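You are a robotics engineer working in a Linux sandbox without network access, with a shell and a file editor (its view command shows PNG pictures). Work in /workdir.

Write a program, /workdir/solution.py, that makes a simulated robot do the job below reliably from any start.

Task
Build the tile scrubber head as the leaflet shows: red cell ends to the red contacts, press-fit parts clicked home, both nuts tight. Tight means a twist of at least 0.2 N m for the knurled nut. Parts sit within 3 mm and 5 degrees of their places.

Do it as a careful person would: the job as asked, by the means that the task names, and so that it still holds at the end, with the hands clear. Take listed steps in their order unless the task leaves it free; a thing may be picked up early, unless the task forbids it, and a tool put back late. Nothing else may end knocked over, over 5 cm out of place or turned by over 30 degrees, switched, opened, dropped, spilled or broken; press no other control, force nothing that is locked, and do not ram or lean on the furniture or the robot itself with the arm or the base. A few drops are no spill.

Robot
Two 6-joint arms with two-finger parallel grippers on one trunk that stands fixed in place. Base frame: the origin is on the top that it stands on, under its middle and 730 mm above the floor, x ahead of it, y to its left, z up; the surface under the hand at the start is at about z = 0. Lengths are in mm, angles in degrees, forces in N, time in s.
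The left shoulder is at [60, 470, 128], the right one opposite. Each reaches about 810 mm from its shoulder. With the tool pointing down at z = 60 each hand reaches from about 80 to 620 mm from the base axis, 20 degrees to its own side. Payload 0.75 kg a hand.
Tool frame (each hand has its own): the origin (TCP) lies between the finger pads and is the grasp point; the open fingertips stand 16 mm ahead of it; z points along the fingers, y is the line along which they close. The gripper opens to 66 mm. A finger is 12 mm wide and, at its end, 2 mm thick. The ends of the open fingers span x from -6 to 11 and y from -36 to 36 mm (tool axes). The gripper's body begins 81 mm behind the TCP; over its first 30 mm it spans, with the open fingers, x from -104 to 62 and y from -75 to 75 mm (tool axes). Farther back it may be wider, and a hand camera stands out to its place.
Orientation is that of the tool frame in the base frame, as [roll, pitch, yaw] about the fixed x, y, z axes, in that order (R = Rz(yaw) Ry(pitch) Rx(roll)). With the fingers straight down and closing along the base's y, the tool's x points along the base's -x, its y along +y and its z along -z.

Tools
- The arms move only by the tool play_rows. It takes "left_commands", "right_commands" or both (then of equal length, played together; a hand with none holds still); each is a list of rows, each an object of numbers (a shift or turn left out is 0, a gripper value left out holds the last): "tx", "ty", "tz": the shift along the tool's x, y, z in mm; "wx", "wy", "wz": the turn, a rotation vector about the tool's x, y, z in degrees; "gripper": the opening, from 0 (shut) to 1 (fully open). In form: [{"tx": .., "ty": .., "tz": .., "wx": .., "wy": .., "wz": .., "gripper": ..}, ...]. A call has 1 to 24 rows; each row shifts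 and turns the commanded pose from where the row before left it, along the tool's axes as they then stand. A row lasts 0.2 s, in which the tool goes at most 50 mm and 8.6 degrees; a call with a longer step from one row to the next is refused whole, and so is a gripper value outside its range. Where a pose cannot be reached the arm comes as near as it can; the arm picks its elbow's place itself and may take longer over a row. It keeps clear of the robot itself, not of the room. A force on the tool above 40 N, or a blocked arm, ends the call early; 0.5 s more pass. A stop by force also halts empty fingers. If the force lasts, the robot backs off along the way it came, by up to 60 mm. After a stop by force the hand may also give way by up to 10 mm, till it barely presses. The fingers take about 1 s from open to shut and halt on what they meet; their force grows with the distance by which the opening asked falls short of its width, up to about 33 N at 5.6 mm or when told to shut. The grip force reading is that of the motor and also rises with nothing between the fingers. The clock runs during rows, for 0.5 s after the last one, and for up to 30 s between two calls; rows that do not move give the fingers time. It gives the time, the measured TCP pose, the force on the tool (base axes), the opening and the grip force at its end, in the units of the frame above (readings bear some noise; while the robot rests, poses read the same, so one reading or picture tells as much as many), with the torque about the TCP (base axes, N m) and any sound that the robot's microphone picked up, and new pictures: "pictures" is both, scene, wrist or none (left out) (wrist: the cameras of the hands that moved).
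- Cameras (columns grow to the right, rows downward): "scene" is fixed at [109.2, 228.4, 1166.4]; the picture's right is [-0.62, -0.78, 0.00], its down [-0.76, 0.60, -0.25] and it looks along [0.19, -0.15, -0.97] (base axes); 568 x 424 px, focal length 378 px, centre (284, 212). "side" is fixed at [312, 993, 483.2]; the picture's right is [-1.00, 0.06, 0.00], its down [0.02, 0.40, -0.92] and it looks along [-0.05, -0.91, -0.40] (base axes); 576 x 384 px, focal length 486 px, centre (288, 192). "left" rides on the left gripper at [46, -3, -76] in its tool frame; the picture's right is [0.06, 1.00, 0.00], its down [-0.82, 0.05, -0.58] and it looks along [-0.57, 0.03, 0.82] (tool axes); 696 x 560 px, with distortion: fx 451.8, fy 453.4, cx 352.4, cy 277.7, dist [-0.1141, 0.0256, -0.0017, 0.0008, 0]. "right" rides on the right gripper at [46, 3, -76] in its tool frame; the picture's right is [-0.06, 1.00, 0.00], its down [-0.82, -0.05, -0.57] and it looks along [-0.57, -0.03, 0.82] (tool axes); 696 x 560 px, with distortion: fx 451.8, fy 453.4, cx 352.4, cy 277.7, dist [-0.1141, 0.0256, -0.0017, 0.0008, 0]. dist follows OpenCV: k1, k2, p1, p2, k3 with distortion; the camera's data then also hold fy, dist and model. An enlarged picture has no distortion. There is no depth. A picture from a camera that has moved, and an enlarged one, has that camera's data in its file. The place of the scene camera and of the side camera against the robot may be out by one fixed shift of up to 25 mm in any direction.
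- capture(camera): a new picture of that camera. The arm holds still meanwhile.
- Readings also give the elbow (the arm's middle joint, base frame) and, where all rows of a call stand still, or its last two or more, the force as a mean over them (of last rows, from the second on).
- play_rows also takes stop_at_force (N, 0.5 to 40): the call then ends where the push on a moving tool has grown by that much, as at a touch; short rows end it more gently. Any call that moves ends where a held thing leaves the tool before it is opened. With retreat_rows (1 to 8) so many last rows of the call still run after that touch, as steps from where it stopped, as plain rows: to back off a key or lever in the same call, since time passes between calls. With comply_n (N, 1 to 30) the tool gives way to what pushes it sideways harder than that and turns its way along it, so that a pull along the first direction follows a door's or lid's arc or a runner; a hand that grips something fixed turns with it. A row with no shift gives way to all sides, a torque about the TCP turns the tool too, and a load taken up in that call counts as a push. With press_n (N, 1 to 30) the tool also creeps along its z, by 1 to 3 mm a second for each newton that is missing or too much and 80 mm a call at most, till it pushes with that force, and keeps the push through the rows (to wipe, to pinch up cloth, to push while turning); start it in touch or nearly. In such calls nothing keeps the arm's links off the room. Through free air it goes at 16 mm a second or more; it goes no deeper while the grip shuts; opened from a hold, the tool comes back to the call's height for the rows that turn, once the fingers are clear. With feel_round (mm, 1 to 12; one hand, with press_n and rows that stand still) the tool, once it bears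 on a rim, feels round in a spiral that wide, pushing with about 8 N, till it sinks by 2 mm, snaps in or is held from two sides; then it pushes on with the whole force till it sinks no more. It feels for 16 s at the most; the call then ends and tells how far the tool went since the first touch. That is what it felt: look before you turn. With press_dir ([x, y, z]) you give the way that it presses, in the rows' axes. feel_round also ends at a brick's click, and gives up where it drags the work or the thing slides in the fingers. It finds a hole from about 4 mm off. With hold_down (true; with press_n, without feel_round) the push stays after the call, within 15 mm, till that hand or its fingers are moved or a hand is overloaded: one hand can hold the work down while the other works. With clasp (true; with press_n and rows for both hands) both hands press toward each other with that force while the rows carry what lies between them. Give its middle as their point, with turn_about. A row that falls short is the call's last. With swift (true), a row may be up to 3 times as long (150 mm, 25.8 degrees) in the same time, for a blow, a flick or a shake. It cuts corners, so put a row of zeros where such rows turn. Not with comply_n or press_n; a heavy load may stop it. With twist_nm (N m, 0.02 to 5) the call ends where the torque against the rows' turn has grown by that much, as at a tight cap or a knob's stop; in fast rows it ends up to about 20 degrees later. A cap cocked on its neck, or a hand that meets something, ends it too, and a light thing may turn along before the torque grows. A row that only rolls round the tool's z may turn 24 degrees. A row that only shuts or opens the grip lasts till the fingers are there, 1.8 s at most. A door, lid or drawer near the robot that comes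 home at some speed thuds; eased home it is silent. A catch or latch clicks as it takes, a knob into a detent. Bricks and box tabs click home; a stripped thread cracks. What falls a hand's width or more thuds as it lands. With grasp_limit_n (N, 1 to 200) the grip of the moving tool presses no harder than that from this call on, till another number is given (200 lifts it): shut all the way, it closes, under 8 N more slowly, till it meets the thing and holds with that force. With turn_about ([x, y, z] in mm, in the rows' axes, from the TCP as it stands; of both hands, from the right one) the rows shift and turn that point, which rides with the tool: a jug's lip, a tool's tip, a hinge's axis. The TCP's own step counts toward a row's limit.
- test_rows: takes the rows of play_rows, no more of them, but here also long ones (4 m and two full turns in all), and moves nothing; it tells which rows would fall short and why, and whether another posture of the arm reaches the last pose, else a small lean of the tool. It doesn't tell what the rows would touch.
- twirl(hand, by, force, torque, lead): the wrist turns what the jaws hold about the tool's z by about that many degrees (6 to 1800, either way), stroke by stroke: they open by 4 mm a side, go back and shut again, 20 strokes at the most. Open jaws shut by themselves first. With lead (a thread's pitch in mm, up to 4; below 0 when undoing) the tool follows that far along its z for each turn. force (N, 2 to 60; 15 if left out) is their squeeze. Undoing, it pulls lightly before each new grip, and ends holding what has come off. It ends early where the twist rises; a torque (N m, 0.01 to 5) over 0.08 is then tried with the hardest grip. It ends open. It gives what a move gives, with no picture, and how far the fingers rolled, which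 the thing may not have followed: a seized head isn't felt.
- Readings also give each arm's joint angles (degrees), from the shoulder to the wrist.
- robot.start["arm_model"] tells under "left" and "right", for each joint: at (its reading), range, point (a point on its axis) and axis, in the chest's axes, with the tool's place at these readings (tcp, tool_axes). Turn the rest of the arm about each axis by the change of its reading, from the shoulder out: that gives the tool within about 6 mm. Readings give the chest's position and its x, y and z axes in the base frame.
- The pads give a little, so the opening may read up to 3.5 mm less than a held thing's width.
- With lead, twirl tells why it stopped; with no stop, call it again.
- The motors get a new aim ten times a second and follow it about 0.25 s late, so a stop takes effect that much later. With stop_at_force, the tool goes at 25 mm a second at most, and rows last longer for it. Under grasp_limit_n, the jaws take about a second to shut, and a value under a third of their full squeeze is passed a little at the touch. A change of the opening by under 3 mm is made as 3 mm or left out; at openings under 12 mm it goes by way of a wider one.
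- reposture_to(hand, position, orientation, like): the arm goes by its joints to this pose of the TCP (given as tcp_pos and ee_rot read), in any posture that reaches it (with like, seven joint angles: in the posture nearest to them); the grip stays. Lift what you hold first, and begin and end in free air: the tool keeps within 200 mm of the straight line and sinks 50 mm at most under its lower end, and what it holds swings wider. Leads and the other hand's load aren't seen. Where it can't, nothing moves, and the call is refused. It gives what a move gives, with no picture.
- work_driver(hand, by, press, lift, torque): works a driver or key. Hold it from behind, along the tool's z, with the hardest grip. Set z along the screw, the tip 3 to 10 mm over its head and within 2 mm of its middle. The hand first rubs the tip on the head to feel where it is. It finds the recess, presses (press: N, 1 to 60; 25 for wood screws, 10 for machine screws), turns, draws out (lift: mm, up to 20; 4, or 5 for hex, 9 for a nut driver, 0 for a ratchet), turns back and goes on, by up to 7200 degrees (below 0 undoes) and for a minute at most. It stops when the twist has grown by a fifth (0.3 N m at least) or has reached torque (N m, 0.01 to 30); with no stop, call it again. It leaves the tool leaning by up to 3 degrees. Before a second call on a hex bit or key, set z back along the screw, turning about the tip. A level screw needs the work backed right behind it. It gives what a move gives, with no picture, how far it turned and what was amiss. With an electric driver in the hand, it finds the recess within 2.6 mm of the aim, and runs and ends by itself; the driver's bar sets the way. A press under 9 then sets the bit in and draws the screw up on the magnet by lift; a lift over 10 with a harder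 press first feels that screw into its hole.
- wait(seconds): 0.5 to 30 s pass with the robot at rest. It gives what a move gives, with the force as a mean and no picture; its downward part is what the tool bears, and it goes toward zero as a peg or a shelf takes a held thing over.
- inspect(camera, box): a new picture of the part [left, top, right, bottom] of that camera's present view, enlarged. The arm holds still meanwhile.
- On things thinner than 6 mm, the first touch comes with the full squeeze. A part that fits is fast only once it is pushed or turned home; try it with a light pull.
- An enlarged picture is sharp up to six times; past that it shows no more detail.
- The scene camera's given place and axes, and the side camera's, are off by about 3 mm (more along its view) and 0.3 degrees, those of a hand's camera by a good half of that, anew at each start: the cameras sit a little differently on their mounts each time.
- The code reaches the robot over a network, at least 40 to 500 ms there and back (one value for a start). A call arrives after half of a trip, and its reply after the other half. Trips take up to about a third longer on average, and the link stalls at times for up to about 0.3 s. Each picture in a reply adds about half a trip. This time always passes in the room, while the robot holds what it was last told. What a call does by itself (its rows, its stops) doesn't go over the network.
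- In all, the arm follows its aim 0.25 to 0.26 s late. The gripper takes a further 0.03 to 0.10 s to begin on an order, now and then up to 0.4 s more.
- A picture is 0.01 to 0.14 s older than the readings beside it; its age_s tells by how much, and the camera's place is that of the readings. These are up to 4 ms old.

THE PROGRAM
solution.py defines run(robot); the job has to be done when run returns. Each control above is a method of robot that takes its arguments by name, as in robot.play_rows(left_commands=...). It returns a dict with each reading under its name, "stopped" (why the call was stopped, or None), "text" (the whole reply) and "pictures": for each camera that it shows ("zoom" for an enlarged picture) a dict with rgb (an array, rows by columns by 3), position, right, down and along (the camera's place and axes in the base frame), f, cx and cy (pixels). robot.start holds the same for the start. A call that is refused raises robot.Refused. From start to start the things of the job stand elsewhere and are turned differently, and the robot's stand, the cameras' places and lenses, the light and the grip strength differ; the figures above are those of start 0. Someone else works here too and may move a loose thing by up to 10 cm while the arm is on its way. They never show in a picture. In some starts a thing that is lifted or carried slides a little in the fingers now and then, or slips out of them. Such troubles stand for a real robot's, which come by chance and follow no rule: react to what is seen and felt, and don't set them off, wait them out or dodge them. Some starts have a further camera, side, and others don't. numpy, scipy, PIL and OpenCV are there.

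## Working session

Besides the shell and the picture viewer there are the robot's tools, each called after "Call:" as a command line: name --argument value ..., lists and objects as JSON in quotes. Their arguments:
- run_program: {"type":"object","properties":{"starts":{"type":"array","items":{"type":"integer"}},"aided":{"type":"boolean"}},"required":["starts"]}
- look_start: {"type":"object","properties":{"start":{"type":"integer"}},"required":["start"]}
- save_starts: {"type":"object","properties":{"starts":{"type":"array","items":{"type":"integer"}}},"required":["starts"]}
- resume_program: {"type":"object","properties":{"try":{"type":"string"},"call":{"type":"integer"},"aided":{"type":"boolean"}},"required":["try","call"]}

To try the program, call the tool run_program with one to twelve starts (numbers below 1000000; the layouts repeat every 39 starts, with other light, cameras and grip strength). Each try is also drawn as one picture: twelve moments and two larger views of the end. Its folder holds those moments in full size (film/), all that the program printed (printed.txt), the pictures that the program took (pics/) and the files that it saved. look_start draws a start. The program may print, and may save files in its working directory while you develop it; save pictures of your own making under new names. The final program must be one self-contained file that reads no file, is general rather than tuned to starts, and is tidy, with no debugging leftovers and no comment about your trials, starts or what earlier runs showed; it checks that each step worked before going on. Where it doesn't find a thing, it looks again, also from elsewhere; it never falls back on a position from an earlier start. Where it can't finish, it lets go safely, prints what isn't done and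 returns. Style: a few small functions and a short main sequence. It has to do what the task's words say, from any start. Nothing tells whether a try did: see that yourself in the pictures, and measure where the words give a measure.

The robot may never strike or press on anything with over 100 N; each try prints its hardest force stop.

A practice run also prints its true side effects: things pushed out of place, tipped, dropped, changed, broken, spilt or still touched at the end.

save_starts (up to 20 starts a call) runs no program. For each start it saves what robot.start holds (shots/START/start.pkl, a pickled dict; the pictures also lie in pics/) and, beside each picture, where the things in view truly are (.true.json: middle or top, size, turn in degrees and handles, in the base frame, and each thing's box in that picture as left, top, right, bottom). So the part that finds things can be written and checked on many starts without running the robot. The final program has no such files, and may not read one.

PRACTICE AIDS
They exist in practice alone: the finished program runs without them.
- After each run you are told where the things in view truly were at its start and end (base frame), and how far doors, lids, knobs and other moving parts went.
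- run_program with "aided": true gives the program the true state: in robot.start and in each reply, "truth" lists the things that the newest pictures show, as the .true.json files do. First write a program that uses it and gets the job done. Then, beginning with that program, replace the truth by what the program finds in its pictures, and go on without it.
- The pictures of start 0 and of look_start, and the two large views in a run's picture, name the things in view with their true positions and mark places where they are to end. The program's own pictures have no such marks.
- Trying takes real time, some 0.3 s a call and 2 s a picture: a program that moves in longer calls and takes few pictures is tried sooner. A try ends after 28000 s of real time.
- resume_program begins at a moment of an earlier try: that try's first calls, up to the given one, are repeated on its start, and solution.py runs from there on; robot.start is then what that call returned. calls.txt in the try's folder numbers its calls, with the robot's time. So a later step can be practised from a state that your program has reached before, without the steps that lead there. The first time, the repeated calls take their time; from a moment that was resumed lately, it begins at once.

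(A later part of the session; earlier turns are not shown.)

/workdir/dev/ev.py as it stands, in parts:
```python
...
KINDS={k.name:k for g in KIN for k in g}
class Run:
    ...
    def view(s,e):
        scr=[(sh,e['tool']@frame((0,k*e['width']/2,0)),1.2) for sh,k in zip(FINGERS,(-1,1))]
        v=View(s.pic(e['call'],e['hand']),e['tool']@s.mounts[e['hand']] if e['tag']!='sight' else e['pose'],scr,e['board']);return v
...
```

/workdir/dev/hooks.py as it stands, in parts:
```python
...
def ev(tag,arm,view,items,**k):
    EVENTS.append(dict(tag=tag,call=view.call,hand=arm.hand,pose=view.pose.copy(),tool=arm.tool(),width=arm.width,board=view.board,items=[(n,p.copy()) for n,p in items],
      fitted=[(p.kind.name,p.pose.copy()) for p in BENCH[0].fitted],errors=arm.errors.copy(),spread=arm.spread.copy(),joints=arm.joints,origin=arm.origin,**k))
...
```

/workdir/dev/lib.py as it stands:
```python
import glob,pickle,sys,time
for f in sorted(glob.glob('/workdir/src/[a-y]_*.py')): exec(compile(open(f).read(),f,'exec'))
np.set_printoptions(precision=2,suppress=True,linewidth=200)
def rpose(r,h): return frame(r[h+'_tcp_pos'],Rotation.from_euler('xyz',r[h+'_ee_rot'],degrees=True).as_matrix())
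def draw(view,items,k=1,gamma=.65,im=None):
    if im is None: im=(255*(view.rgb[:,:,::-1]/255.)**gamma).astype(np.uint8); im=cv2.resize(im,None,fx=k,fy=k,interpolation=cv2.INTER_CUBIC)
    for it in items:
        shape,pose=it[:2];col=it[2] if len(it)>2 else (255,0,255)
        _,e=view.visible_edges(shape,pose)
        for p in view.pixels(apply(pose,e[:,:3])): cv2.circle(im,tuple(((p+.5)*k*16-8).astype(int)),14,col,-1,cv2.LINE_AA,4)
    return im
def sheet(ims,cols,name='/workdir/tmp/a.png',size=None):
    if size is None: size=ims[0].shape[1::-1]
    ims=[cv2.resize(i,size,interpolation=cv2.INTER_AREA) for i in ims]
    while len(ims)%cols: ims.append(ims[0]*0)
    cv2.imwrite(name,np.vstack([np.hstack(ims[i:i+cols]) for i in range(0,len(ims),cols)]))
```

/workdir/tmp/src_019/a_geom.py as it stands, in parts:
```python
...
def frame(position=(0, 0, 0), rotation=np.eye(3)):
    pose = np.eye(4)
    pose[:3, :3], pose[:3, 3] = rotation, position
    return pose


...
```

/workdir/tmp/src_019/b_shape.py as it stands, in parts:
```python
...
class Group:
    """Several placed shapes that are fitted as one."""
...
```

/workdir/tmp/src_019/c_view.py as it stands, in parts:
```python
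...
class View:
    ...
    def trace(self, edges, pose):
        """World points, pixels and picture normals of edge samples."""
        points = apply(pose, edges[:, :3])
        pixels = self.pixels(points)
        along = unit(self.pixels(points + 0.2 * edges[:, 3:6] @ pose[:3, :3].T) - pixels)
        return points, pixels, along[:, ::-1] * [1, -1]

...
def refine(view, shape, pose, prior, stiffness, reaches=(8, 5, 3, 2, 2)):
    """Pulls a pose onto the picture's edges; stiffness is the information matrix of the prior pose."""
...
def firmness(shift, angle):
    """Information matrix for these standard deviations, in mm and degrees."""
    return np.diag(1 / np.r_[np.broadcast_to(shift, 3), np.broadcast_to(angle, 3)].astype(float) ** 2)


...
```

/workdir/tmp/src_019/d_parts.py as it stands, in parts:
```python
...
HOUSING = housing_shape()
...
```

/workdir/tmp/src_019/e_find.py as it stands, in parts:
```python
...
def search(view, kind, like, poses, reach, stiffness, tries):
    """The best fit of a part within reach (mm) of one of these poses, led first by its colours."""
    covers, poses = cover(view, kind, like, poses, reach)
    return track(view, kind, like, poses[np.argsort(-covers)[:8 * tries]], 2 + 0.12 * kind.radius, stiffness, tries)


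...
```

View /workdir/tmp/a.png

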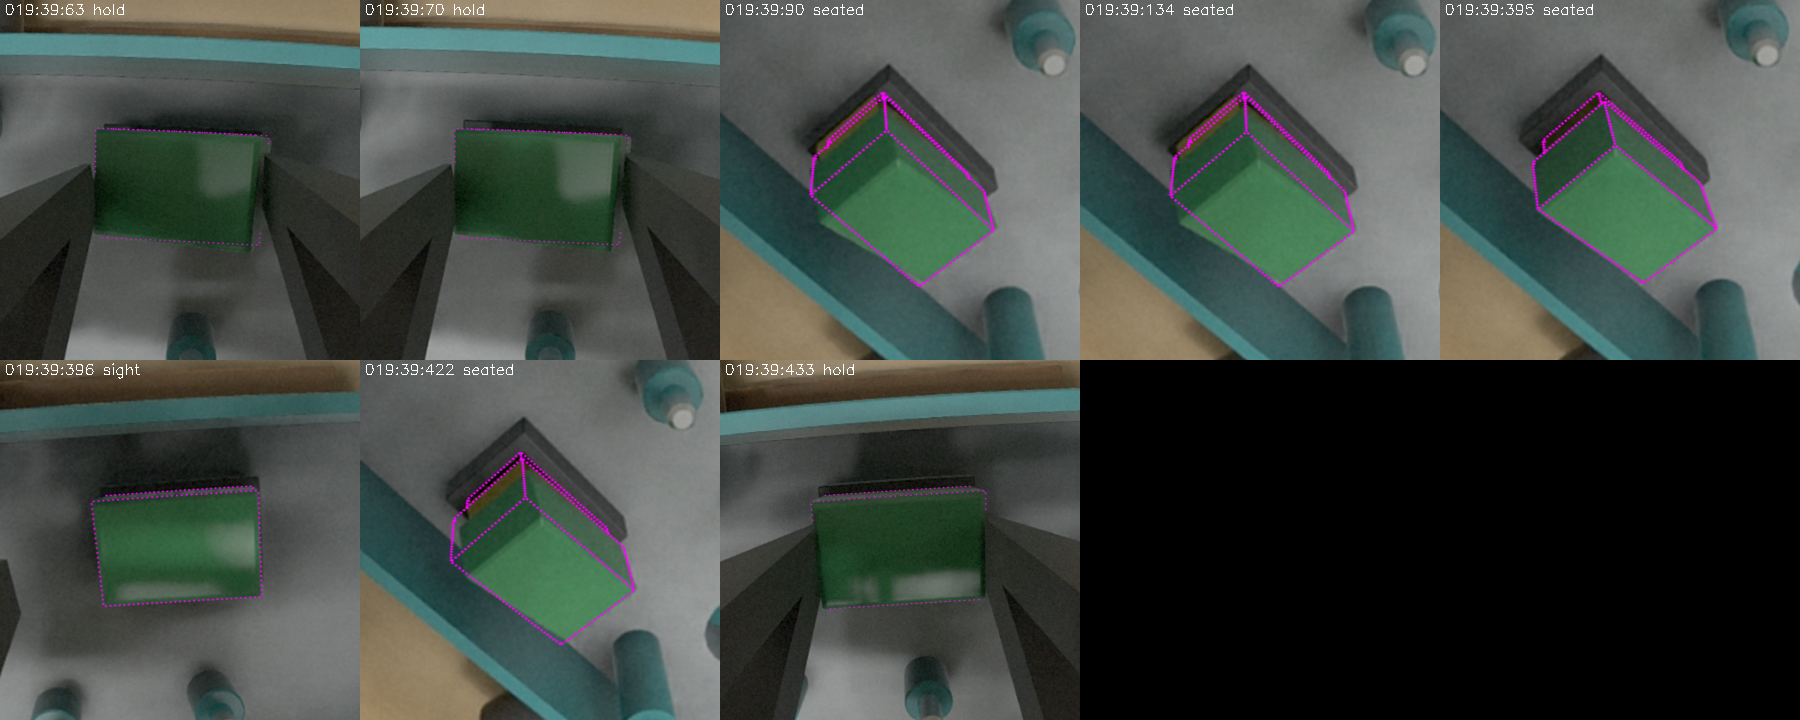

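```bash
cd /workdir; cat > tmp/t35.py <<'E'
import re,glob,collections,numpy as np
D=collections.defaultdict(list)
for d in sorted(glob.glob('/workdir/runs/01[6-9]_start*')):
    L=open(d+'/trace.txt').read().split('\n');part=w=None
    for i,l in enumerate(L):
        if ' PART ' in l: part=l.split()[4]+(l.split()[5] if l.split()[5]!='cpu' else '')
        m=re.search(r' grip \w+ w(\d+)',l)
        if m: w=int(m.group(1))
        m=re.search(r'fingers 0 -> ([\d.]+)',l)
        if m:
            nxt=next((x for x in L[i+1:] if ('SETBACK' in x and 'in dip' not in x) or ' PART ' in x or ' place STAGE' in x),'')
            h=re.search(r'let go None w([\d.]+)',' '.join(L[i+1:i+2]))
            D[part,w].append((float(h.group(1)) if h else float(m.group(1)),d[-11:].replace('_start',':')+':'+l.split()[0],nxt.split('SETBACK')[-1][:45] if 'SETBACK' in nxt else ''))
for k in sorted(D):
    v=np.array([x[0] for x in D[k]]);med=np.median(v);print(k,len(v),'med %.1f'%med,'p10/90',np.percentile(v,[10,90]).round(1),'setbacks',sum(bool(x[2]) for x in D[k]))
    for x in D[k]:
        if x[0]-med>.8 or -3<x[0]-med<-1.2: print('      ',x)
E
python3 tmp/t35.py | cut -c1-150 | head -70; grep -n "Handle\b\|Handle(" src/d_parts.py | cut -c1-220 | head -30
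```

```text
('brushlock', 21) 61 med 20.7 p10/90 [20.5 21. ] setbacks 2
('brushring', 22) 62 med 21.6 p10/90 [21.  22.4] setbacks 4
       (22.5, '018:29:442', '')
('cell', 18) 69 med 16.5 p10/90 [16.4 16.6] setbacks 3
('controlmodule', 22) 5 med 20.8 p10/90 [20.7 20.9] setbacks 2
('controlmodule', 26) 1 med 24.9 p10/90 [24.9 24.9] setbacks 0
('controlmodule', 34) 35 med 32.8 p10/90 [32.7 32.9] setbacks 6
       (35.0, '019:39:58', ' in let_go stopped in row 2 (right hand): the')
('drivegear', 12) 74 med 10.9 p10/90 [10.8 11.1] setbacks 1
('drivingdisc', 40) 65 med 38.6 p10/90 [38.5 38.9] setbacks 6
('fuse', 14) 23 med 12.8 p10/90 [12.7 13. ] setbacks 2
('fuse', 20) 58 med 18.8 p10/90 [18.7 19.1] setbacks 4
       (19.8, '016:14:31', '')
       (19.7, '018:27:30', '')
       (19.8, '018:30:31', ' in place there is no way to set the part dow')
('fuse', 26) 7 med 24.8 p10/90 [24.7 25. ] setbacks 0
('idlergear', 16) 60 med 14.4 p10/90 [14.  14.8] setbacks 2
('idlergear', 35) 10 med 33.6 p10/90 [33.1 34.1] setbacks 0
('knurlednut', 26) 99 med 24.3 p10/90 [24.  24.6] setbacks 19
('motor', 28) 58 med 26.6 p10/90 [26.4 26.7] setbacks 3
('pinion', 13) 15 med 11.5 p10/90 [11.  13.6] setbacks 1
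       (14.8, '019:34:148', '')
       (14.9, '019:36:175', '')
('pinion', 17) 25 med 15.2 p10/90 [15.1 16.2] setbacks 3
       (16.2, '016:13:223', '')
       (16.1, '/016:5:160', '')
       (16.2, '018:20:173', '')
       (16.2, '018:25:251', '')
       (16.2, '018:29:172', '')
       (16.4, '018:31:161', '')
('soleplate', 6) 37 med 6.4 p10/90 [6.3 6.5] setbacks 0
81:Handle = collections.namedtuple("Handle", "width low high cost pose", defaults=(0, np.eye(4)))
114:            [Handle(14, 10, 26), Handle(20, 10, 26, 0.8, CROSSWISE), Handle(26, -6, 6, 2, ENDWISE)], [STANDS, (90, 90), LIES, HEADS], boxy=True)
116:              [Handle(22, 10, 26), Handle(34, 10, 26, 0.8, CROSSWISE), Handle(26, -6, 6, 2, ENDWISE)], [STANDS, (90, 90), LIES, HEADS], boxy=True)
119:             dict(dark=1, grey=1, white=1, table=0, board=-0.7, teal=-0.5), [Handle(28, 2, 32)], [STANDS, LIES])
121:            dict(blue=1, red=1), [Handle(18, 26.2, 39.2)], [LIES])
124:             [Handle(16, 7.2, 14.9), Handle(35, 0, 7.2, 0.8)], [STANDS, LIES, HEADS], teeth=24)
126:              [Handle(16.6, 0, 8.3), Handle(12.9, 8.3, 16.1, 2)], [STANDS, LIES, HEADS], teeth=12)
128:             [Handle(12.3, 7, 48)], [STANDS, (114, 0)], teeth=32)
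129:PLATE = Kind("sole plate", plate_shape(), dict(grey=1), [Handle(6, 4, 23)], [STANDS], boxy=True)
133:           [Handle(25.8, 4.1, 14)], [STANDS, LIES, HEADS], teeth=20)
135:            dict(dark=1), [Handle(39.5, 5, 16)], [STANDS])
136:RING = Kind("brush ring", ring_shape(), dict(white=1, yellow=1, grey=1, dark=0), [Handle(22, 8.5, 29, 0, frame((0, y, 0))) for y in (-42.9, 42.9)], [STANDS])
138:            dict(red=1), [Handle(21, 1.8, 14.2)], [STANDS, HEADS])
```

```bash
cd /workdir; for d in runs/019_start*; do echo "== $d"; awk '/ PART /{p=$4" "$5} /SETBACK/{if($0!~/in dip|in press/)print p": "$0}' $d/trace.txt | cut -c1-120 | head -9; done | grep -v "control\|fuse" | head -60; grep -h "sight.* False" runs/01[89]_start*/trace.txt | cut -c1-150 | head -30
```

```text
== runs/019_start32
11 knurled:  283  829.7 SETBACK in insert the part did not stay in its seat
14 driving:  498 1381.7 SETBACK in line_up the part does not come to rest over its seat
== runs/019_start33
3 cell:  133  348.1 SETBACK in insert the part did not stay in its seat
== runs/019_start34
== runs/019_start35
4 cell:  191  528.0 SETBACK in slide_home the part does not go down its seat
7 pinion:  238  681.2 SETBACK in insert the part has skidded off its seat
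== runs/019_start36
12 knurled:  406 1125.9 SETBACK in roll stopped in row 1 (right hand): the force on the tool passed its limit at 40 N (t
16 brush:  480 1328.3 SETBACK in insert the part did not stay in its seat
18 brush:  529 1451.7 SETBACK in insert the part has skidded off its seat
18 brush:  532 1465.5 SETBACK in lift the part is stuck
== runs/019_start37
== runs/019_start38
18 brush:  459 1233.2 SETBACK in approach no hand can take the part where it lies
== runs/019_start39
== runs/019_start41
== runs/019_start43
7 pinion:  225  626.3 SETBACK in pick the part has moved
7 pinion:  242  660.1 SETBACK in pick the part has moved
11 knurled:  358  910.8 SETBACK in pick the part has moved
12 knurled:  495 1205.0 SETBACK in enter the part does not go into its seat
12 knurled:  518 1274.4 SETBACK in enter the part does not go into its seat
12 knurled:  556 1344.0 SETBACK in approach the part is not where it was seen
== runs/019_start60
7 pinion:  204  533.9 SETBACK in approach the part is not where it was seen
18 brush:  585 1397.8 SETBACK in measure the part has swung in the fingers
18 brush:  588 1411.7 SETBACK in lift the part is stuck
== runs/019_start67
  79  229.1   sight fuse False T m-0.12 s0.49 tilt 2 [36.4 61.  44.3] moved [0. 0. 0.] turned 0 arm [ 0.2  0.4  0.5 -0.1 -0.1  0.1]
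  94  280.5   sight fuse False T m0.74 s0.45 tilt 153 [158.6 496.2  -0.8] moved [0. 0. 0.] turned 0 arm [0. 0. 0. 0. 0. 0.]
 124  377.4   sight fuse False T m0.62 s0.49 tilt 27 [15.5 20.2 45.4] moved [0. 0. 0.] turned 0 arm [0.2 0.3 0.5 0.1 0.1 0.1]
  31  105.9   sight fuse False  m-0.80 s0.05 tilt 90 [133.6  12.9   6.9] moved [0. 0. 0.] turned 0 arm [0. 0. 0. 0. 0. 0.]
 240  619.1   sight drive gear False  m-0.12 s0.07 tilt 0 [  7.2 212.1  24.9] moved [0. 0. 0.] turned 0 arm [0. 0. 0. 0. 0. 0.]
 478 1165.8   sight brush ring False  m0.88 s0.41 tilt 0 [  80.8 -213.5   14.7] moved [0. 0. 0.] turned 0 arm [0. 0. 0. 0. 0. 0.]
  29   94.0   sight fuse False  m-0.86 s0.05 tilt 90 [-45.9 160.8   7.1] moved [0. 0. 0.] turned 0 arm [0. 0. 0. 0. 0. 0.]
 225  626.3   sight pinion False  m0.81 s0.34 tilt 90 [116.5 478.3  -7.4] moved [0. 0. 0.] turned 0 arm [0. 0. 0. 0. 0. 0.]
 242  660.1   sight pinion False  m0.68 s0.30 tilt 90 [116.3 478.4  -7.3] moved [0. 0. 0.] turned 0 arm [0. 0. 0. 0. 0. 0.]
 358  910.8   sight knurled nut False  m-1.00 s0.06 tilt 0 [-128.7 -137.1    7.1] moved [0. 0. 0.] turned 0 arm [0. 0. 0. 0. 0. 0.]
 556 1344.0   sight knurled nut False T m0.69 s0.55 tilt 156 [  86.4 -420.4   11.8] moved [0. 0. 0.] turned 0 arm [0. 0. 0. 0. 0. 0.]
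  64  177.8   sight control module False  m-0.49 s0.17 tilt 0 [121.4 -84.2  13.1] moved [0. 0. 0.] turned 0 arm [0. 0. 0. 0. 0. 0.]
 204  533.9   sight pinion False T m0.73 s0.61 tilt 90 [-212.  -120.    -7.1] moved [0. 0. 0.] turned 0 arm [0. 0. 0. 0. 0. 0.]
```

```bash
cd /workdir; python3 dev/ev.py 019:60:63,64 019:43:224,225,241,242,357,358 019:35:28,29 2>&1 | tail -3; cat tmp/mcl_a.txt tmp/mcl_b.txt | grep "FAIL\|NOP\|>.*>.*>" | cut -c1-220 | head -30; grep -c "^[0-9]" tmp/mcl_a.txt tmp/mcl_b.txt
```

```text
     0 fuse [142.  -6.   7.] r25(w20 c33)>T90/22 r52(w20 c18)>T0/39 l0(w14 c0)>SEAT3 
     0 fuse [ 140. -120.    7.] r0(w20 c26)>T90/0 l45(w20 c17)>T0/47 l0(w14 c0)>SEAT0 10:none
     0 fuse [138.   3.   7.] l31(w20 c25)>T90/26 l37(w20 c17)>T0/51 l0(w14 c0)>SEAT1 
     0 fuse [133.  52.   7.] l15(w26 c27)>T90/17 l37(w20 c17)>T0/54 l0(w14 c0)>SEAT3 
     2 motor [138. 358.  14.] l0(w28 c21)>T90/3 l45(w28 c14)>T90/43 l45(w28 c14)>T0/44 l7(w28 c1)>SEAT7
     2 motor [149. 377.  14.] l47(w28 c16)>T90/42 l45(w28 c14)>T0/43 l8(w28 c1)>SEAT10
tmp/mcl_a.txt:18
tmp/mcl_b.txt:19
```

View /workdir/tmp/a.png

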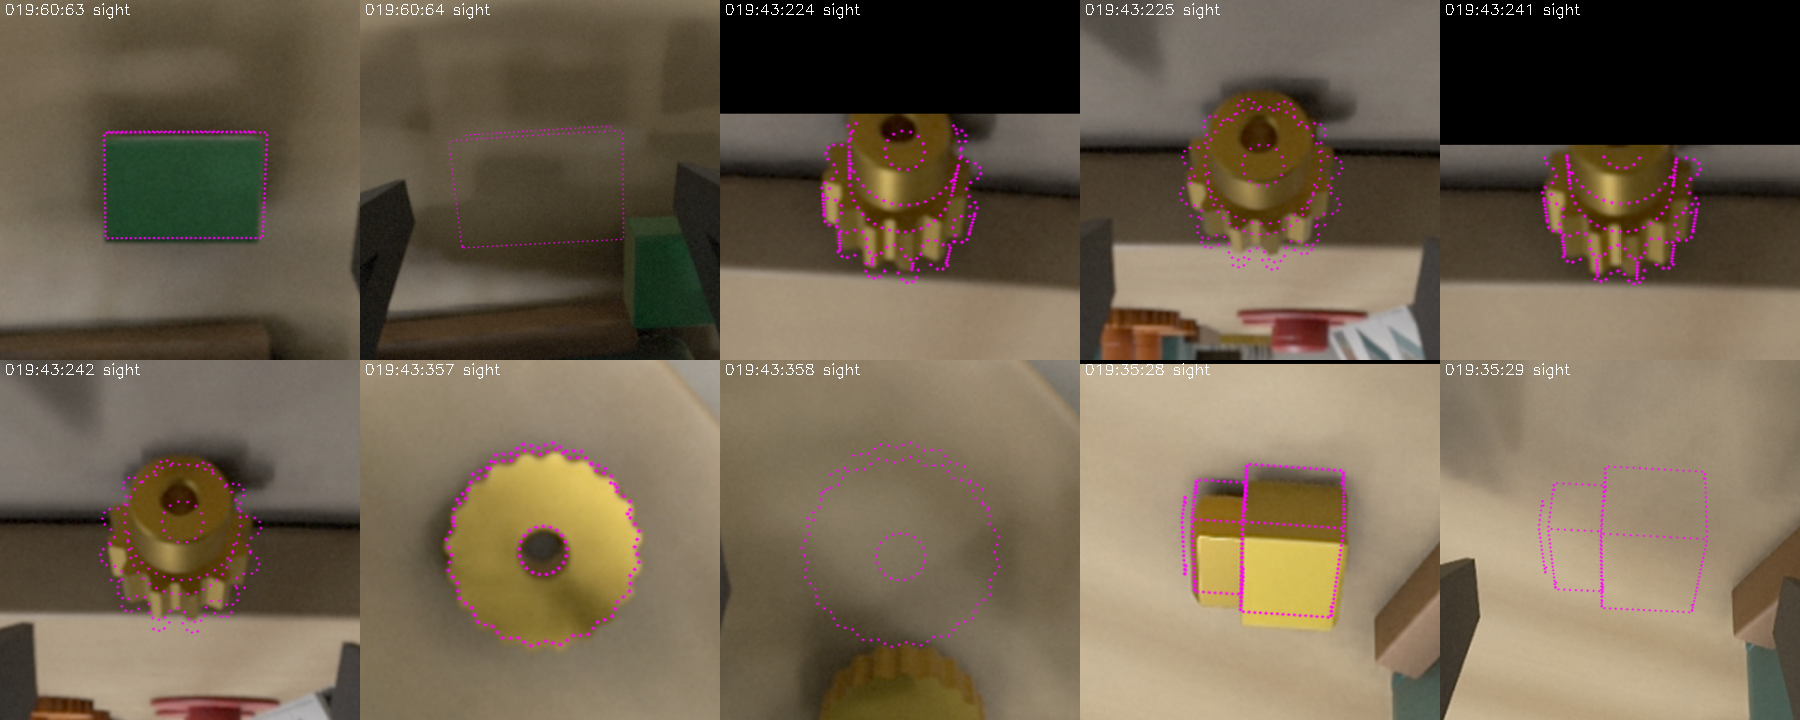

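```bash
cd /workdir; t(){ awk -v a=$2 -v b=$3 '$1>=a && $1<=b' runs/019_start$1/trace.txt | grep -v "STOPPED\|stroke\|register True s0.[6-9]" | cut -c1-140; echo; }; t 43 474 518 | grep -v "hold"; t 32 274 284
```

```text
 474 1143.6   fingers 36 -> 36.0 tip [-94.7 168.2  16.5]
 477 1147.7   fingers 0 -> 24.0 tip [-95.8 164.2   4.8]
 478 1150.1   let go None w24.0
 478 1150.1   flipped e14 
 478 1150.1  place SEAT tooltilt 17 q [  53.   42.   50.   -8.   72. -142.]
 480 1156.8   off [ 1.4  4.3 10.1]
 481 1160.1   off [0.4 0.8 0.8]
 481 1160.1  lined up h 0.8
 482 1162.8   dip 7.7 push 2 went [-0.6  1.1 -2.2] F [-11.7  18.    2. ]
 482 1162.8   off [-0.1  1.9 -0.9]
 483 1167.3   wiggle
 483 1167.3   off [ 0.   1.2 -0.8]
 484 1170.2   let go None w24.0
 485 1172.9   register True s0.58 e143 [-0.2 -0.1 -1.4  0.1  0.1 -0. ]
 485 1172.9   off [-0.7 -0.5 11.1]
 486 1175.8   off [-0.7  0.4  4.3]
 487 1179.2   off [ 0.1  1.2 -0.7]
 487 1179.2  lined up h -0.7
 488 1181.9   dip 6.2 push 2 went [-0.8  0.6 -0.5] F [-6.8  9.9  5. ]
 488 1181.9   off [-0.3  1.8 -0.6]
 489 1186.5   wiggle
 489 1186.5   off [-0.7  0.3  0. ]
 490 1189.4   let go None w24.0
 491 1191.5   register True s0.59 e132 [-0.3 -0.1  0.2 -0.   0.  -0. ]
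 491 1191.5   off [-1.5 -0.3  4.6]
 492 1194.2   off [-0.2  0.5  6. ]
 492 1194.2  lined up h 6.0
 493 1197.4   dip 12.9 push 2 went [-0.1 -0.  -5.9] F [  9.5 -13.8  17.1]
 493 1197.4   off [-0.4  0.7  0.6]
 494 1202.1   wiggle
 494 1202.1   off [-0.1  0.3  0.5]
 495 1205.0   let go None w24.0
 495 1205.0 SETBACK in enter the part does not go into its seat
 496 1207.7   let go None w24.0
 499 1213.2 PART 12 knurled nut cpu 190
 499 1213.2  place SEAT tooltilt 18 q [  54.   43.   49.   -9.   71. -141.]
 500 1217.3   off [ 0.6  1.3 12.7]
 501 1219.8   off [0.6 1.4 5.2]
 502 1222.7   off [0.9 0.3 6.3]
 502 1222.7  lined up h 6.3
 503 1226.0   dip 13.2 push 2 went [-0.8  0.5 -7.1] F [-5.2  7.8  7.1]
 503 1226.0   off [ 0.   1.1 -0.8]
 504 1230.5   wiggle
 504 1230.5   off [ 0.9 -0.9  0. ]
 505 1233.5   let go None w24.0
 506 1235.4   register True s0.54 e119 [-0.  -0.5 -1.5  0.   0.  -0.1]
 506 1235.4   off [-1.5 -1.2  9.7]
 507 1239.0   register True s0.56 e121 [-0.1 -0.   0.6 -0.1 -0.   0. ]
 507 1239.0   off [-1.2 -0.7  6.6]
 508 1242.2   off [-0.2 -0.1  1.9]
 508 1242.2  lined up h 1.9
 509 1245.2   dip 8.8 push 2 went [-0.3 -0.1 -2.3] F [-5.2  7.6  9.7]
 509 1245.2   off [-0.5  0.  -0.2]
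 510 1249.8   wiggle
 510 1249.8   off [0.3 1.3 0.6]
 511 1253.0   let go None w24.0
 512 1254.9   register True s0.57 e123 [-0.3 -0.2  0.6 -0.  -0.  -0.1]
 512 1254.9   off [ 0.8 -1.6  8.8]
 513 1257.9   off [-0.6  0.6  4.8]
 514 1261.0   off [1.7 0.3 2.6]
 515 1263.9   off [-0.7  0.5  2.8]
 515 1263.9  lined up h 2.8
 516 1267.0   dip 9.7 push 2 went [ 0.5 -0.3 -2.2] F [-13.7  19.3   4.6]
 516 1267.0   off [-0.5  0.4  0.6]
 517 1271.5   wiggle
 517 1271.5   off [ 0.4 -0.   1.2]
 518 1274.4   let go None w24.0
 518 1274.4 SETBACK in enter the part does not go into its seat

 274  799.8   sight knurled nut True T m2.06 s0.72 tilt 56 [-169.6  204.6   -3.7] moved [-0.3  1.7 -2.8] turned -4 arm [0. 0. 0. 0. 0. 0.]
 274  799.8  grip left w26 tooltilt 26 q [ 76.  -1. 139. -41.  34. 102.]
 275  803.1   sight knurled nut True  m2.05 s0.72 tilt 55 [-169.6  204.7   -3.9] moved [ 0.   0.1 -0.2] turned -0 arm [0. 0. 0. 0. 0. 0.]
 276  804.7   fingers 36 -> 36.0 tip [-169.6  205.2   15.6]
 278  807.9   fingers 0 -> 24.1 tip [-169.5  205.3   -7. ]
 279  810.5   let go None w24.1
 279  810.5   hold s0.83 e42 slid [0.5 0.2 1.1 0.2 3.9 0.1] at [-165.   203.9   14.5] ax [-44.1   6.2] F [ -0.5  -0.5 -10.1] w24.1
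 279  810.5   flipped e12 
 279  810.5  place SEAT tooltilt 26 q [ 54.  23.  86.  19.  48. 136.]
 280  816.1   hold s0.71 e37 slid [ 0.   0.1 -0.7 -0.1 -0.5 -0.1] at [-55.9  -1.4  86.4] ax [-0.7  0.8] F [-9.8 11.5 -3.5] w24.1
 280  816.1   off [-0.  -1.3 10.4]
 280  816.1  lined up h 10.4
 281  820.6   dip 17.3 push 2 went [ -0.2   0.2 -11.7] F [-2.4  3.7  7.9]
 281  820.6   hold s0.71 e38 slid [-0.1  0.  -0.3 -0.2 -1.1 -0.1] at [-56.1  -0.9  75. ] ax [ 0.1 -1. ] F [-2.4  3.7  7.9] w24.1
 281  820.6   off [-0.1 -1.  -0.9]
 282  825.5   wiggle
 282  825.5   hold s0.76 e39 slid [ 0.2 -0.  -0.4 -0.3  0.1 -0.2] at [-55.4  -0.9  71. ] ax [0.3 0.7] F [-5.9  9.1  1.6] w24.0
 282  825.5   off [ 0.6 -0.8 -4.9]
 283  829.7   let go 31 w31.0
 283  829.7   SEEN s0.85 e61 [ 0.6 -0.4  3.4  1.4  0.8 -0. ]
 283  829.7 SETBACK in insert the part did not stay in its seat
 284  834.5   let go 39 w39.0
```

```bash
cd /workdir; python3 dev/ev.py 019:43:481,484,490,494,505,517 full 2>&1 | tail -3; sed -n 1,60p src/a_geom.py | grep -n "def \|= np" | cut -c1-150
```

```text
16:UP = np.array([0.0, 0.0, 1.0])
21:def turn(vector):
26:def turn_of(rotation):
31:def rx(angle):
35:def ry(angle):
39:def rz(angle):
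43:def frame(position=(0, 0, 0), rotation=np.eye(3)):
44:    pose = np.eye(4)
49:def inv(pose):
53:def apply(pose, points):
57:def shifted(pose, shift):
```

View /workdir/tmp/a.png

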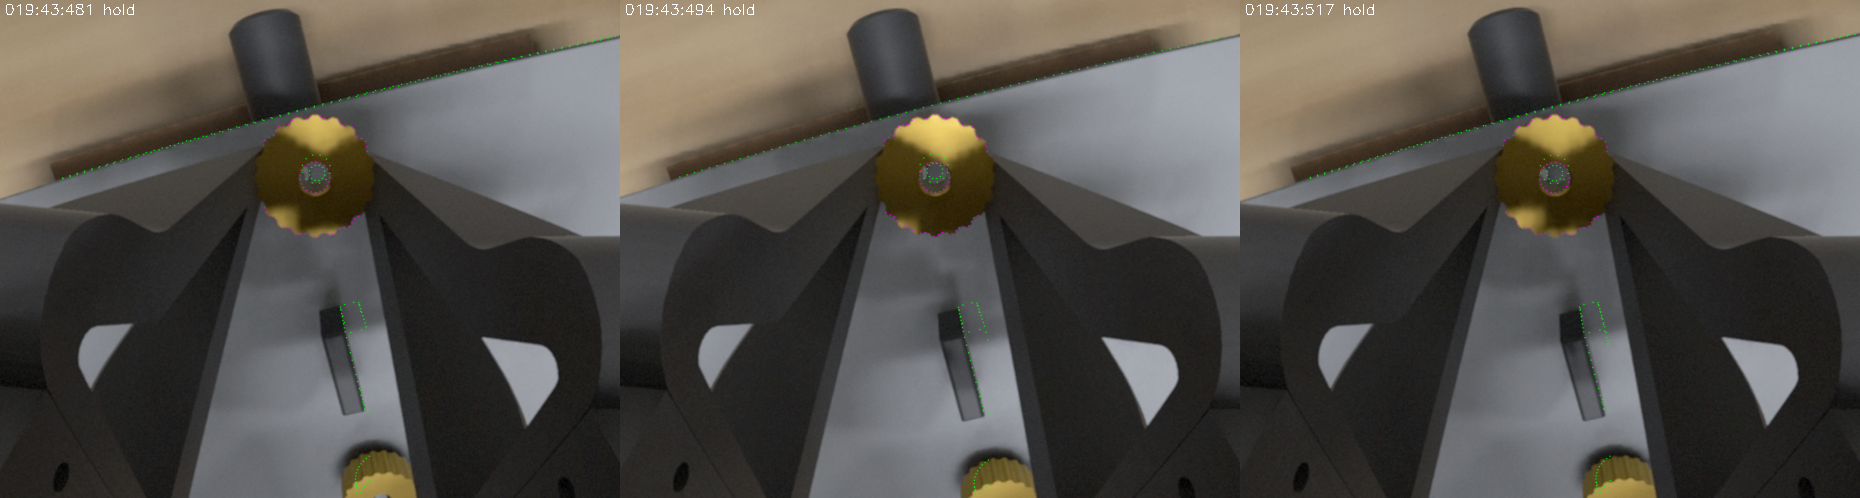

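```bash
cd /workdir; grep "register" runs/019_start43/trace.txt | awk '$1>=465 && $1<=505' | cut -c1-110 | head -8; grep -n "def best_shifts" -A26 src/*.py | cut -d- -f3- | cut -c1-190;  grep -n "^def refine" -A42 src/*.py | cut -d- -f3- | cut -c1-190; sed -n 49,75p src/a_geom.py | cut -c1-150; grep -n "def housing_shape" -A22 src/d_parts.py | cut -c1-190
```

```text
 467 1122.3   register True s0.62 e60 [-0.2 -0.3 -0.4 -0.1  0.1  0.2]
 470 1128.2   register True s0.52 e104 [-0.4 -0.7  0.2 -0.2  0.1  0.4]
 480 1156.8   register True s0.73 e165 [-0.9  4.4 -2.1  0.3  0.2  0.1]
 481 1160.1   register True s0.68 e128 [ 0.1  0.4  0.5 -0.1 -0.   0. ]
 482 1162.8   register True s0.70 e119 [ 0.2 -0.   0.4 -0.1 -0.   0. ]
 483 1167.3   register True s0.70 e107 [ 0.2  0.4  0.1 -0.1  0.   0.1]
 485 1172.9   register True s0.58 e143 [-0.2 -0.1 -1.4  0.1  0.1 -0. ]
 486 1175.8   register True s0.63 e127 [-0.1  0.1  0.2 -0.   0.  -0. ]
src/c_view.py:208:def best_shifts(view, shape, pose, reach, stride, count=1):
    """Scores and pixel shifts of the best places for the shape's edges within reach pixels."""
    _, edges = view.visible_edges(shape, pose)
    if len(edges) < 12:
        return []
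    edges = edges[::max(1, len(edges) // 150)]
    _, pixels, normals = view.trace(edges, pose)
    steps = np.arange(-(reach // stride), reach // stride + 1) * stride
    shifts = np.stack(np.meshgrid(steps, steps), -1).reshape(-1, 2)
    low, high = (pixels.min(axis=0) - reach - 5).clip(0).astype(int), (pixels.max(axis=0) + reach + 6).astype(int)
    scores = edges[:, 6] @ view.strength((pixels - low)[:, None] + shifts, normals, view.blurred(stride, low, high)) / edges[:, 6].sum()
    table = scores.reshape(len(steps), -1).astype(np.float32)
    peaks = np.flatnonzero(table == cv2.dilate(table, np.ones((3, 3))))
    return [(scores[i], shifts[i]) for i in peaks[np.argsort(-scores[peaks])][:count]]
src/c_view.py:181:def refine(view, shape, pose, prior, stiffness, reaches=(8, 5, 3, 2, 2)):
    """Pulls a pose onto the picture's edges; stiffness is the information matrix of the prior pose."""
    for reach in reaches:
        _, edges = view.visible_edges(shape, pose)
        if len(edges) < 12:
            return Fit(pose)
        points, pixels, normals = view.trace(edges, pose)
        offsets, strength = view.match(pixels, normals, reach)
        pull, step, off = view.pull(points, normals, pose[:3, 3]), np.zeros(6), gap(prior, pose)
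        for width in (0.6 * reach, 0.4 * reach, 0.3 * reach):
            weight = edges[:, 6] * strength / (1 + ((offsets - pull @ step) / width) ** 2) ** 2
            information = (pull.T * weight) @ pull / max(1.0, 0.15 * reach ** 2)
            drive = (pull.T * weight) @ offsets / max(1.0, 0.15 * reach ** 2)
            step = np.linalg.solve(information + stiffness, drive - stiffness @ off)
        pose = nudged(pose, step)
    agreement = strength * np.exp(-0.5 * ((offsets - pull @ step) / 1.2) ** 2)
    cell = max(2.0, shape.spacing * view.scale_at(pose[:3, 3]))
    _, index, crowd = np.unique((pixels // cell) @ [1, 4096], return_inverse=True, return_counts=True)
    evidence = ((agreement - 0.25) / crowd[index]).sum() * cell / view.scale_at(pose[:3, 3])
    return Fit(pose, float(np.average(agreement, weights=edges[:, 6])), evidence, information)


def firmness(shift, angle):
    """Information matrix for these standard deviations, in mm and degrees."""
    return np.diag(1 / np.r_[np.broadcast_to(shift, 3), np.broadcast_to(angle, 3)].astype(float) ** 2)


def best_shifts(view, shape, pose, reach, stride, count=1):
    """Scores and pixel shifts of the best places for the shape's edges within reach pixels."""
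    _, edges = view.visible_edges(shape, pose)
    if len(edges) < 12:
        return []
    edges = edges[::max(1, len(edges) // 150)]
    _, pixels, normals = view.trace(edges, pose)
    steps = np.arange(-(reach // stride), reach // stride + 1) * stride
    shifts = np.stack(np.meshgrid(steps, steps), -1).reshape(-1, 2)
    low, high = (pixels.min(axis=0) - reach - 5).clip(0).astype(int), (pixels.max(axis=0) + reach + 6).astype(int)
    scores = edges[:, 6] @ view.strength((pixels - low)[:, None] + shifts, normals, view.blurred(stride, low, high)) / edges[:, 6].sum()
    table = scores.reshape(len(steps), -1).astype(np.float32)
    peaks = np.flatnonzero(table == cv2.dilate(table, np.ones((3, 3))))
    return [(scores[i], shifts[i]) for i in peaks[np.argsort(-scores[peaks])][:count]]
def inv(pose):
    return frame(-pose[:3, :3].T @ pose[:3, 3], pose[:3, :3].T)


def apply(pose, points):
    return np.asarray(points, float) @ pose[:3, :3].T + pose[:3, 3]


def shifted(pose, shift):
    return frame(pose[:3, 3] + shift, pose[:3, :3])


def nudged(pose, step):
    """The pose after a shift and a turn about its own origin, both along the outer axes."""
    return frame(pose[:3, 3] + step[:3], turn(step[3:]) @ pose[:3, :3])


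def gap(pose, goal):
    """The step that `nudged` needs to bring pose to goal."""
    return np.r_[goal[:3, 3] - pose[:3, 3], turn_of(goal[:3, :3] @ pose[:3, :3].T)]


def norm(vector):
    return np.sqrt(np.einsum("...i,...i", vector, vector))


def unit(vector):
15:def housing_shape():
16-    shape, inside = Shape(2.5), rectangle((137.8, 231.9))
17-    shape.outline(inside, RIM).outline(inside, DECK).ring(14.1, DECK, WELL)
18-    shape.solid(box((-69, 69), (-116, 116), (0, DECK))).solid(np.vstack([circle(13, x, (29.5, 0), 12)[:, ::-1] for x in (73, 107.5)]))
19-    for k in (-1, 1):
20-        shape.line([k * 72.8, -110, RIM], [k * 72.8, 110, RIM]).line([-64, k * 119.8, RIM], [64, k * 119.8, RIM])
21-        shape.solid(box((k * 68.9, k * 72.8), (-119.8, 119.8), (0, RIM)))
22-        shape.solid(box((-72.8, 72.8), (k * 115.95, k * 119.8), (0, RIM)))
23-    for at in IDLER_PINS + DRIVE_PINS:
24-        shape.turned([(6.26, DECK, 1), (6.26, BOSS, 1), (2.88, BOSS, 1), (2.88, BOSS + 11.8, 0), (1.84, BOSS + 13, 1)], at)
25-    for at in STUDS:
26-        shape.turned([(6.95, DECK, 1), (6.95, RIM + 0.4, 1), (3.1, RIM + 0.4, 1), (3.1, RIM + 16.1, 0), (2, RIM + 17.3, 1)], at)
27-    for x, y in CRADLES:
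28-        shape.block((10.55, 50.9), DECK, DECK + 2.4, (x, y), foot=0)
29-        for k in (-1, 1):
30-            shape.block((15.6, 3.75), DECK, DECK + 16.6, (x, y + k * 35.2))
31-            for across in (-10.9, 10.9):
32-                shape.block((2.7, 5.5), DECK, DECK + 12.95, (x + across, y + k * 24))
33-    for at, outer, inner in ((FUSE_SOCKET, (17.75, 23.7), (10.4, 16.75)), (MODULE_SOCKET, (25.7, 37.7), (18.45, 30.8))):
34-        shape.block(outer, DECK, DECK + 9.25, at).outline(rectangle(inner, at), DECK + 9.25)
35-    return shape
36-
37-
```

```bash
cd /workdir; cat > tmp/t36.py <<'E'
__name__='x'
exec(open('/workdir/dev/ev.py').read())
def regview(R,e):
    v=R.view(e)
    if e['load']: v.screens.append((KINDS[e['load'][0]].rough,e['load'][1],2.5))
    return v
def core(e,extra=()): return Group([(HOUSING,np.eye(4)),*extra]+[(KINDS[n].core,p) for n,p in e['fitted']])
if sys.argv[0].endswith('t36.py'):
    R=Run('019:43');ims=[]
    for c in (480,481,500):
        e=[e for e in R.events if e['call']==c and e['tag']=='register'][0];v=regview(R,e);A=core(e)
        out=[]
        for dy in range(-9,10,1):
            P=frame((0,dy,0));f=refine(v,A,P,P,firmness((1.5,.3,1.5),.25),(4,3,2));out.append('%d:%.2f/%.0f'%(dy,f.score,f.evidence))
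        print(c,' '.join(out))
        ims.append(draw(v,[(A,np.eye(4),(0,255,0)),(A,frame((0,6,0)),(255,0,255))],k=1))
    sheet(ims,3)
E
python3 tmp/t36.py | cut -c1-330; grep -n "def turned" -A22 src/b_shape.py | cut -c1-190; grep -n "^class Group" -A28 src/b_shape.py | cut -c1-190; grep -n "def plate_shape" -A14 src/d_parts.py | cut -c1-190;  grep -n "core" src/*.py | cut -c1-200 | grep -v score
```

```text
480 -9:0.63/120 -8:0.66/123 -7:0.62/116 -6:0.64/125 -5:0.65/133 -4:0.65/129 -3:0.64/122 -2:0.58/114 -1:0.73/157 0:0.73/165 1:0.63/145 2:0.62/152 3:0.51/118 4:0.52/115 5:0.69/167 6:0.70/176 7:0.69/169 8:0.66/163 9:0.45/108
481 -9:0.69/94 -8:0.70/100 -7:0.68/97 -6:0.63/98 -5:0.60/96 -4:0.56/94 -3:0.51/89 -2:0.51/86 -1:0.66/124 0:0.67/129 1:0.57/108 2:0.58/107 3:0.45/79 4:0.46/86 5:0.65/130 6:0.68/141 7:0.64/138 8:0.61/126 9:0.44/81
500 -9:0.62/120 -8:0.63/127 -7:0.63/118 -6:0.59/125 -5:0.55/113 -4:0.51/104 -3:0.52/113 -2:0.52/109 -1:0.64/144 0:0.66/151 1:0.55/125 2:0.56/127 3:0.47/104 4:0.45/110 5:0.65/160 6:0.66/176 7:0.64/176 8:0.61/156 9:0.42/103
34:    def turned(self, profile, at=(0, 0)):
35-        """A round body; profile lists (radius, z, weight of the ring there) from the bottom up."""
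36-        for radius, z, weight in profile:
37-            if weight:
38-                self.ring(radius, z, at, weight)
39-        for (r0, z0, _), (r1, z1, _) in zip(profile, profile[1:]):
40-            if z1 > z0:
41-                self.solid(np.vstack([circle(r0, z0, at, 16), circle(r1, z1, at, 16)]))
42-            if z1 > z0 + 1.8:
43-                self.cones.append((*at, r0, z0, r1, z1))
44-        return self
45-
46-    def block(self, size, z0, z1, at=(0, 0), foot=1.0):
47-        corners = rectangle(size, at)
48-        self.outline(corners, z1)
49-        if foot:
50-            self.outline(corners, z0, foot)
51-        for corner in corners:
52-            self.line([*corner, z0], [*corner, z1])
53-        return self.solid([[*corner, z] for corner in corners for z in (z0, z1)])
54-
55-    def hoop(self, inner, outer, z0, z1):
56-        """The solids of a round wall."""
115:class Group:
116-    """Several placed shapes that are fitted as one."""
117-
118-    def __init__(self, pieces):
119-        self.pieces, self.spacing = pieces, 2.5
120-        self.solids = [apply(pose, solid) for shape, pose in pieces for solid in shape.solids]
121-
122-    def hides(self, eye, points, margin=-0.3):
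123-        hidden = np.zeros(len(points), bool)
124-        for shape, pose in self.pieces:
125-            back = inv(pose)
126-            hidden[~hidden] = shape.hides(apply(back, eye), apply(back, points[~hidden]), margin)
127-        return hidden
128-
129-    def candidates(self, eye):
130-        found = [(shape.candidates(apply(inv(pose), eye)), pose) for shape, pose in self.pieces]
131-        return np.vstack([np.c_[apply(pose, e[:, :3]), e[:, 3:6] @ pose[:3, :3].T, e[:, 6]] for e, pose in found])
132-
133-
134-def circle(radius, z, at, count):
135-    angles = np.arange(count) * 2 * math.pi / count
136-    return np.c_[at[0] + radius * np.cos(angles), at[1] + radius * np.sin(angles), np.full(count, float(z))]
137-
138-
139-def rectangle(size, at=(0, 0)):
140-    return np.array([[-1, -1], [1, -1], [1, 1], [-1, 1]]) * np.asarray(size) / 2 + at
62:def plate_shape():
63-    shape = Shape(2.5).block((146, 240), 0, 4, foot=0.3).block((26.4, 5.9), 4, 23, foot=0.7)
64-    for at in DRIVE_PINS:
65-        shape.turned([(11.9, 4, 0.5), (11.9, 6.6, 1)], at).ring(7.15, 6.61, at)
66-    for at in STUDS:
67-        shape.ring(4.1, 4.01, at)
68-    return shape
69-
70-
71-def attitudes(most_tilt, step, spins):
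72-    """Rotations that cover all directions of an axis up to a tilt, with these spins about the axis."""
73-    found = []
74-    for tilt in np.arange(0, most_tilt + 1, step):
75-        count = max(1, round(360 / step * math.sin(math.radians(tilt))))
76-        found += [rz(360 * k / count) @ ry(tilt) @ rz(spin) for k in range(count) for spin in spins]
src/c_view.py:209:    """Scores and pixel shifts of the best places for the shape's edges within reach pixels."""
src/d_parts.py:90:        self.shape, self.rough, self.core = shapes if teeth else [shapes] * 3
src/e_find.py:57:    """The height of the terrain under a part's core."""
src/h_bench.py:127:        return Group([(HOUSING, np.eye(4)), *((part.kind.core, part.pose) for part in self.fitted if part is not without)])
```

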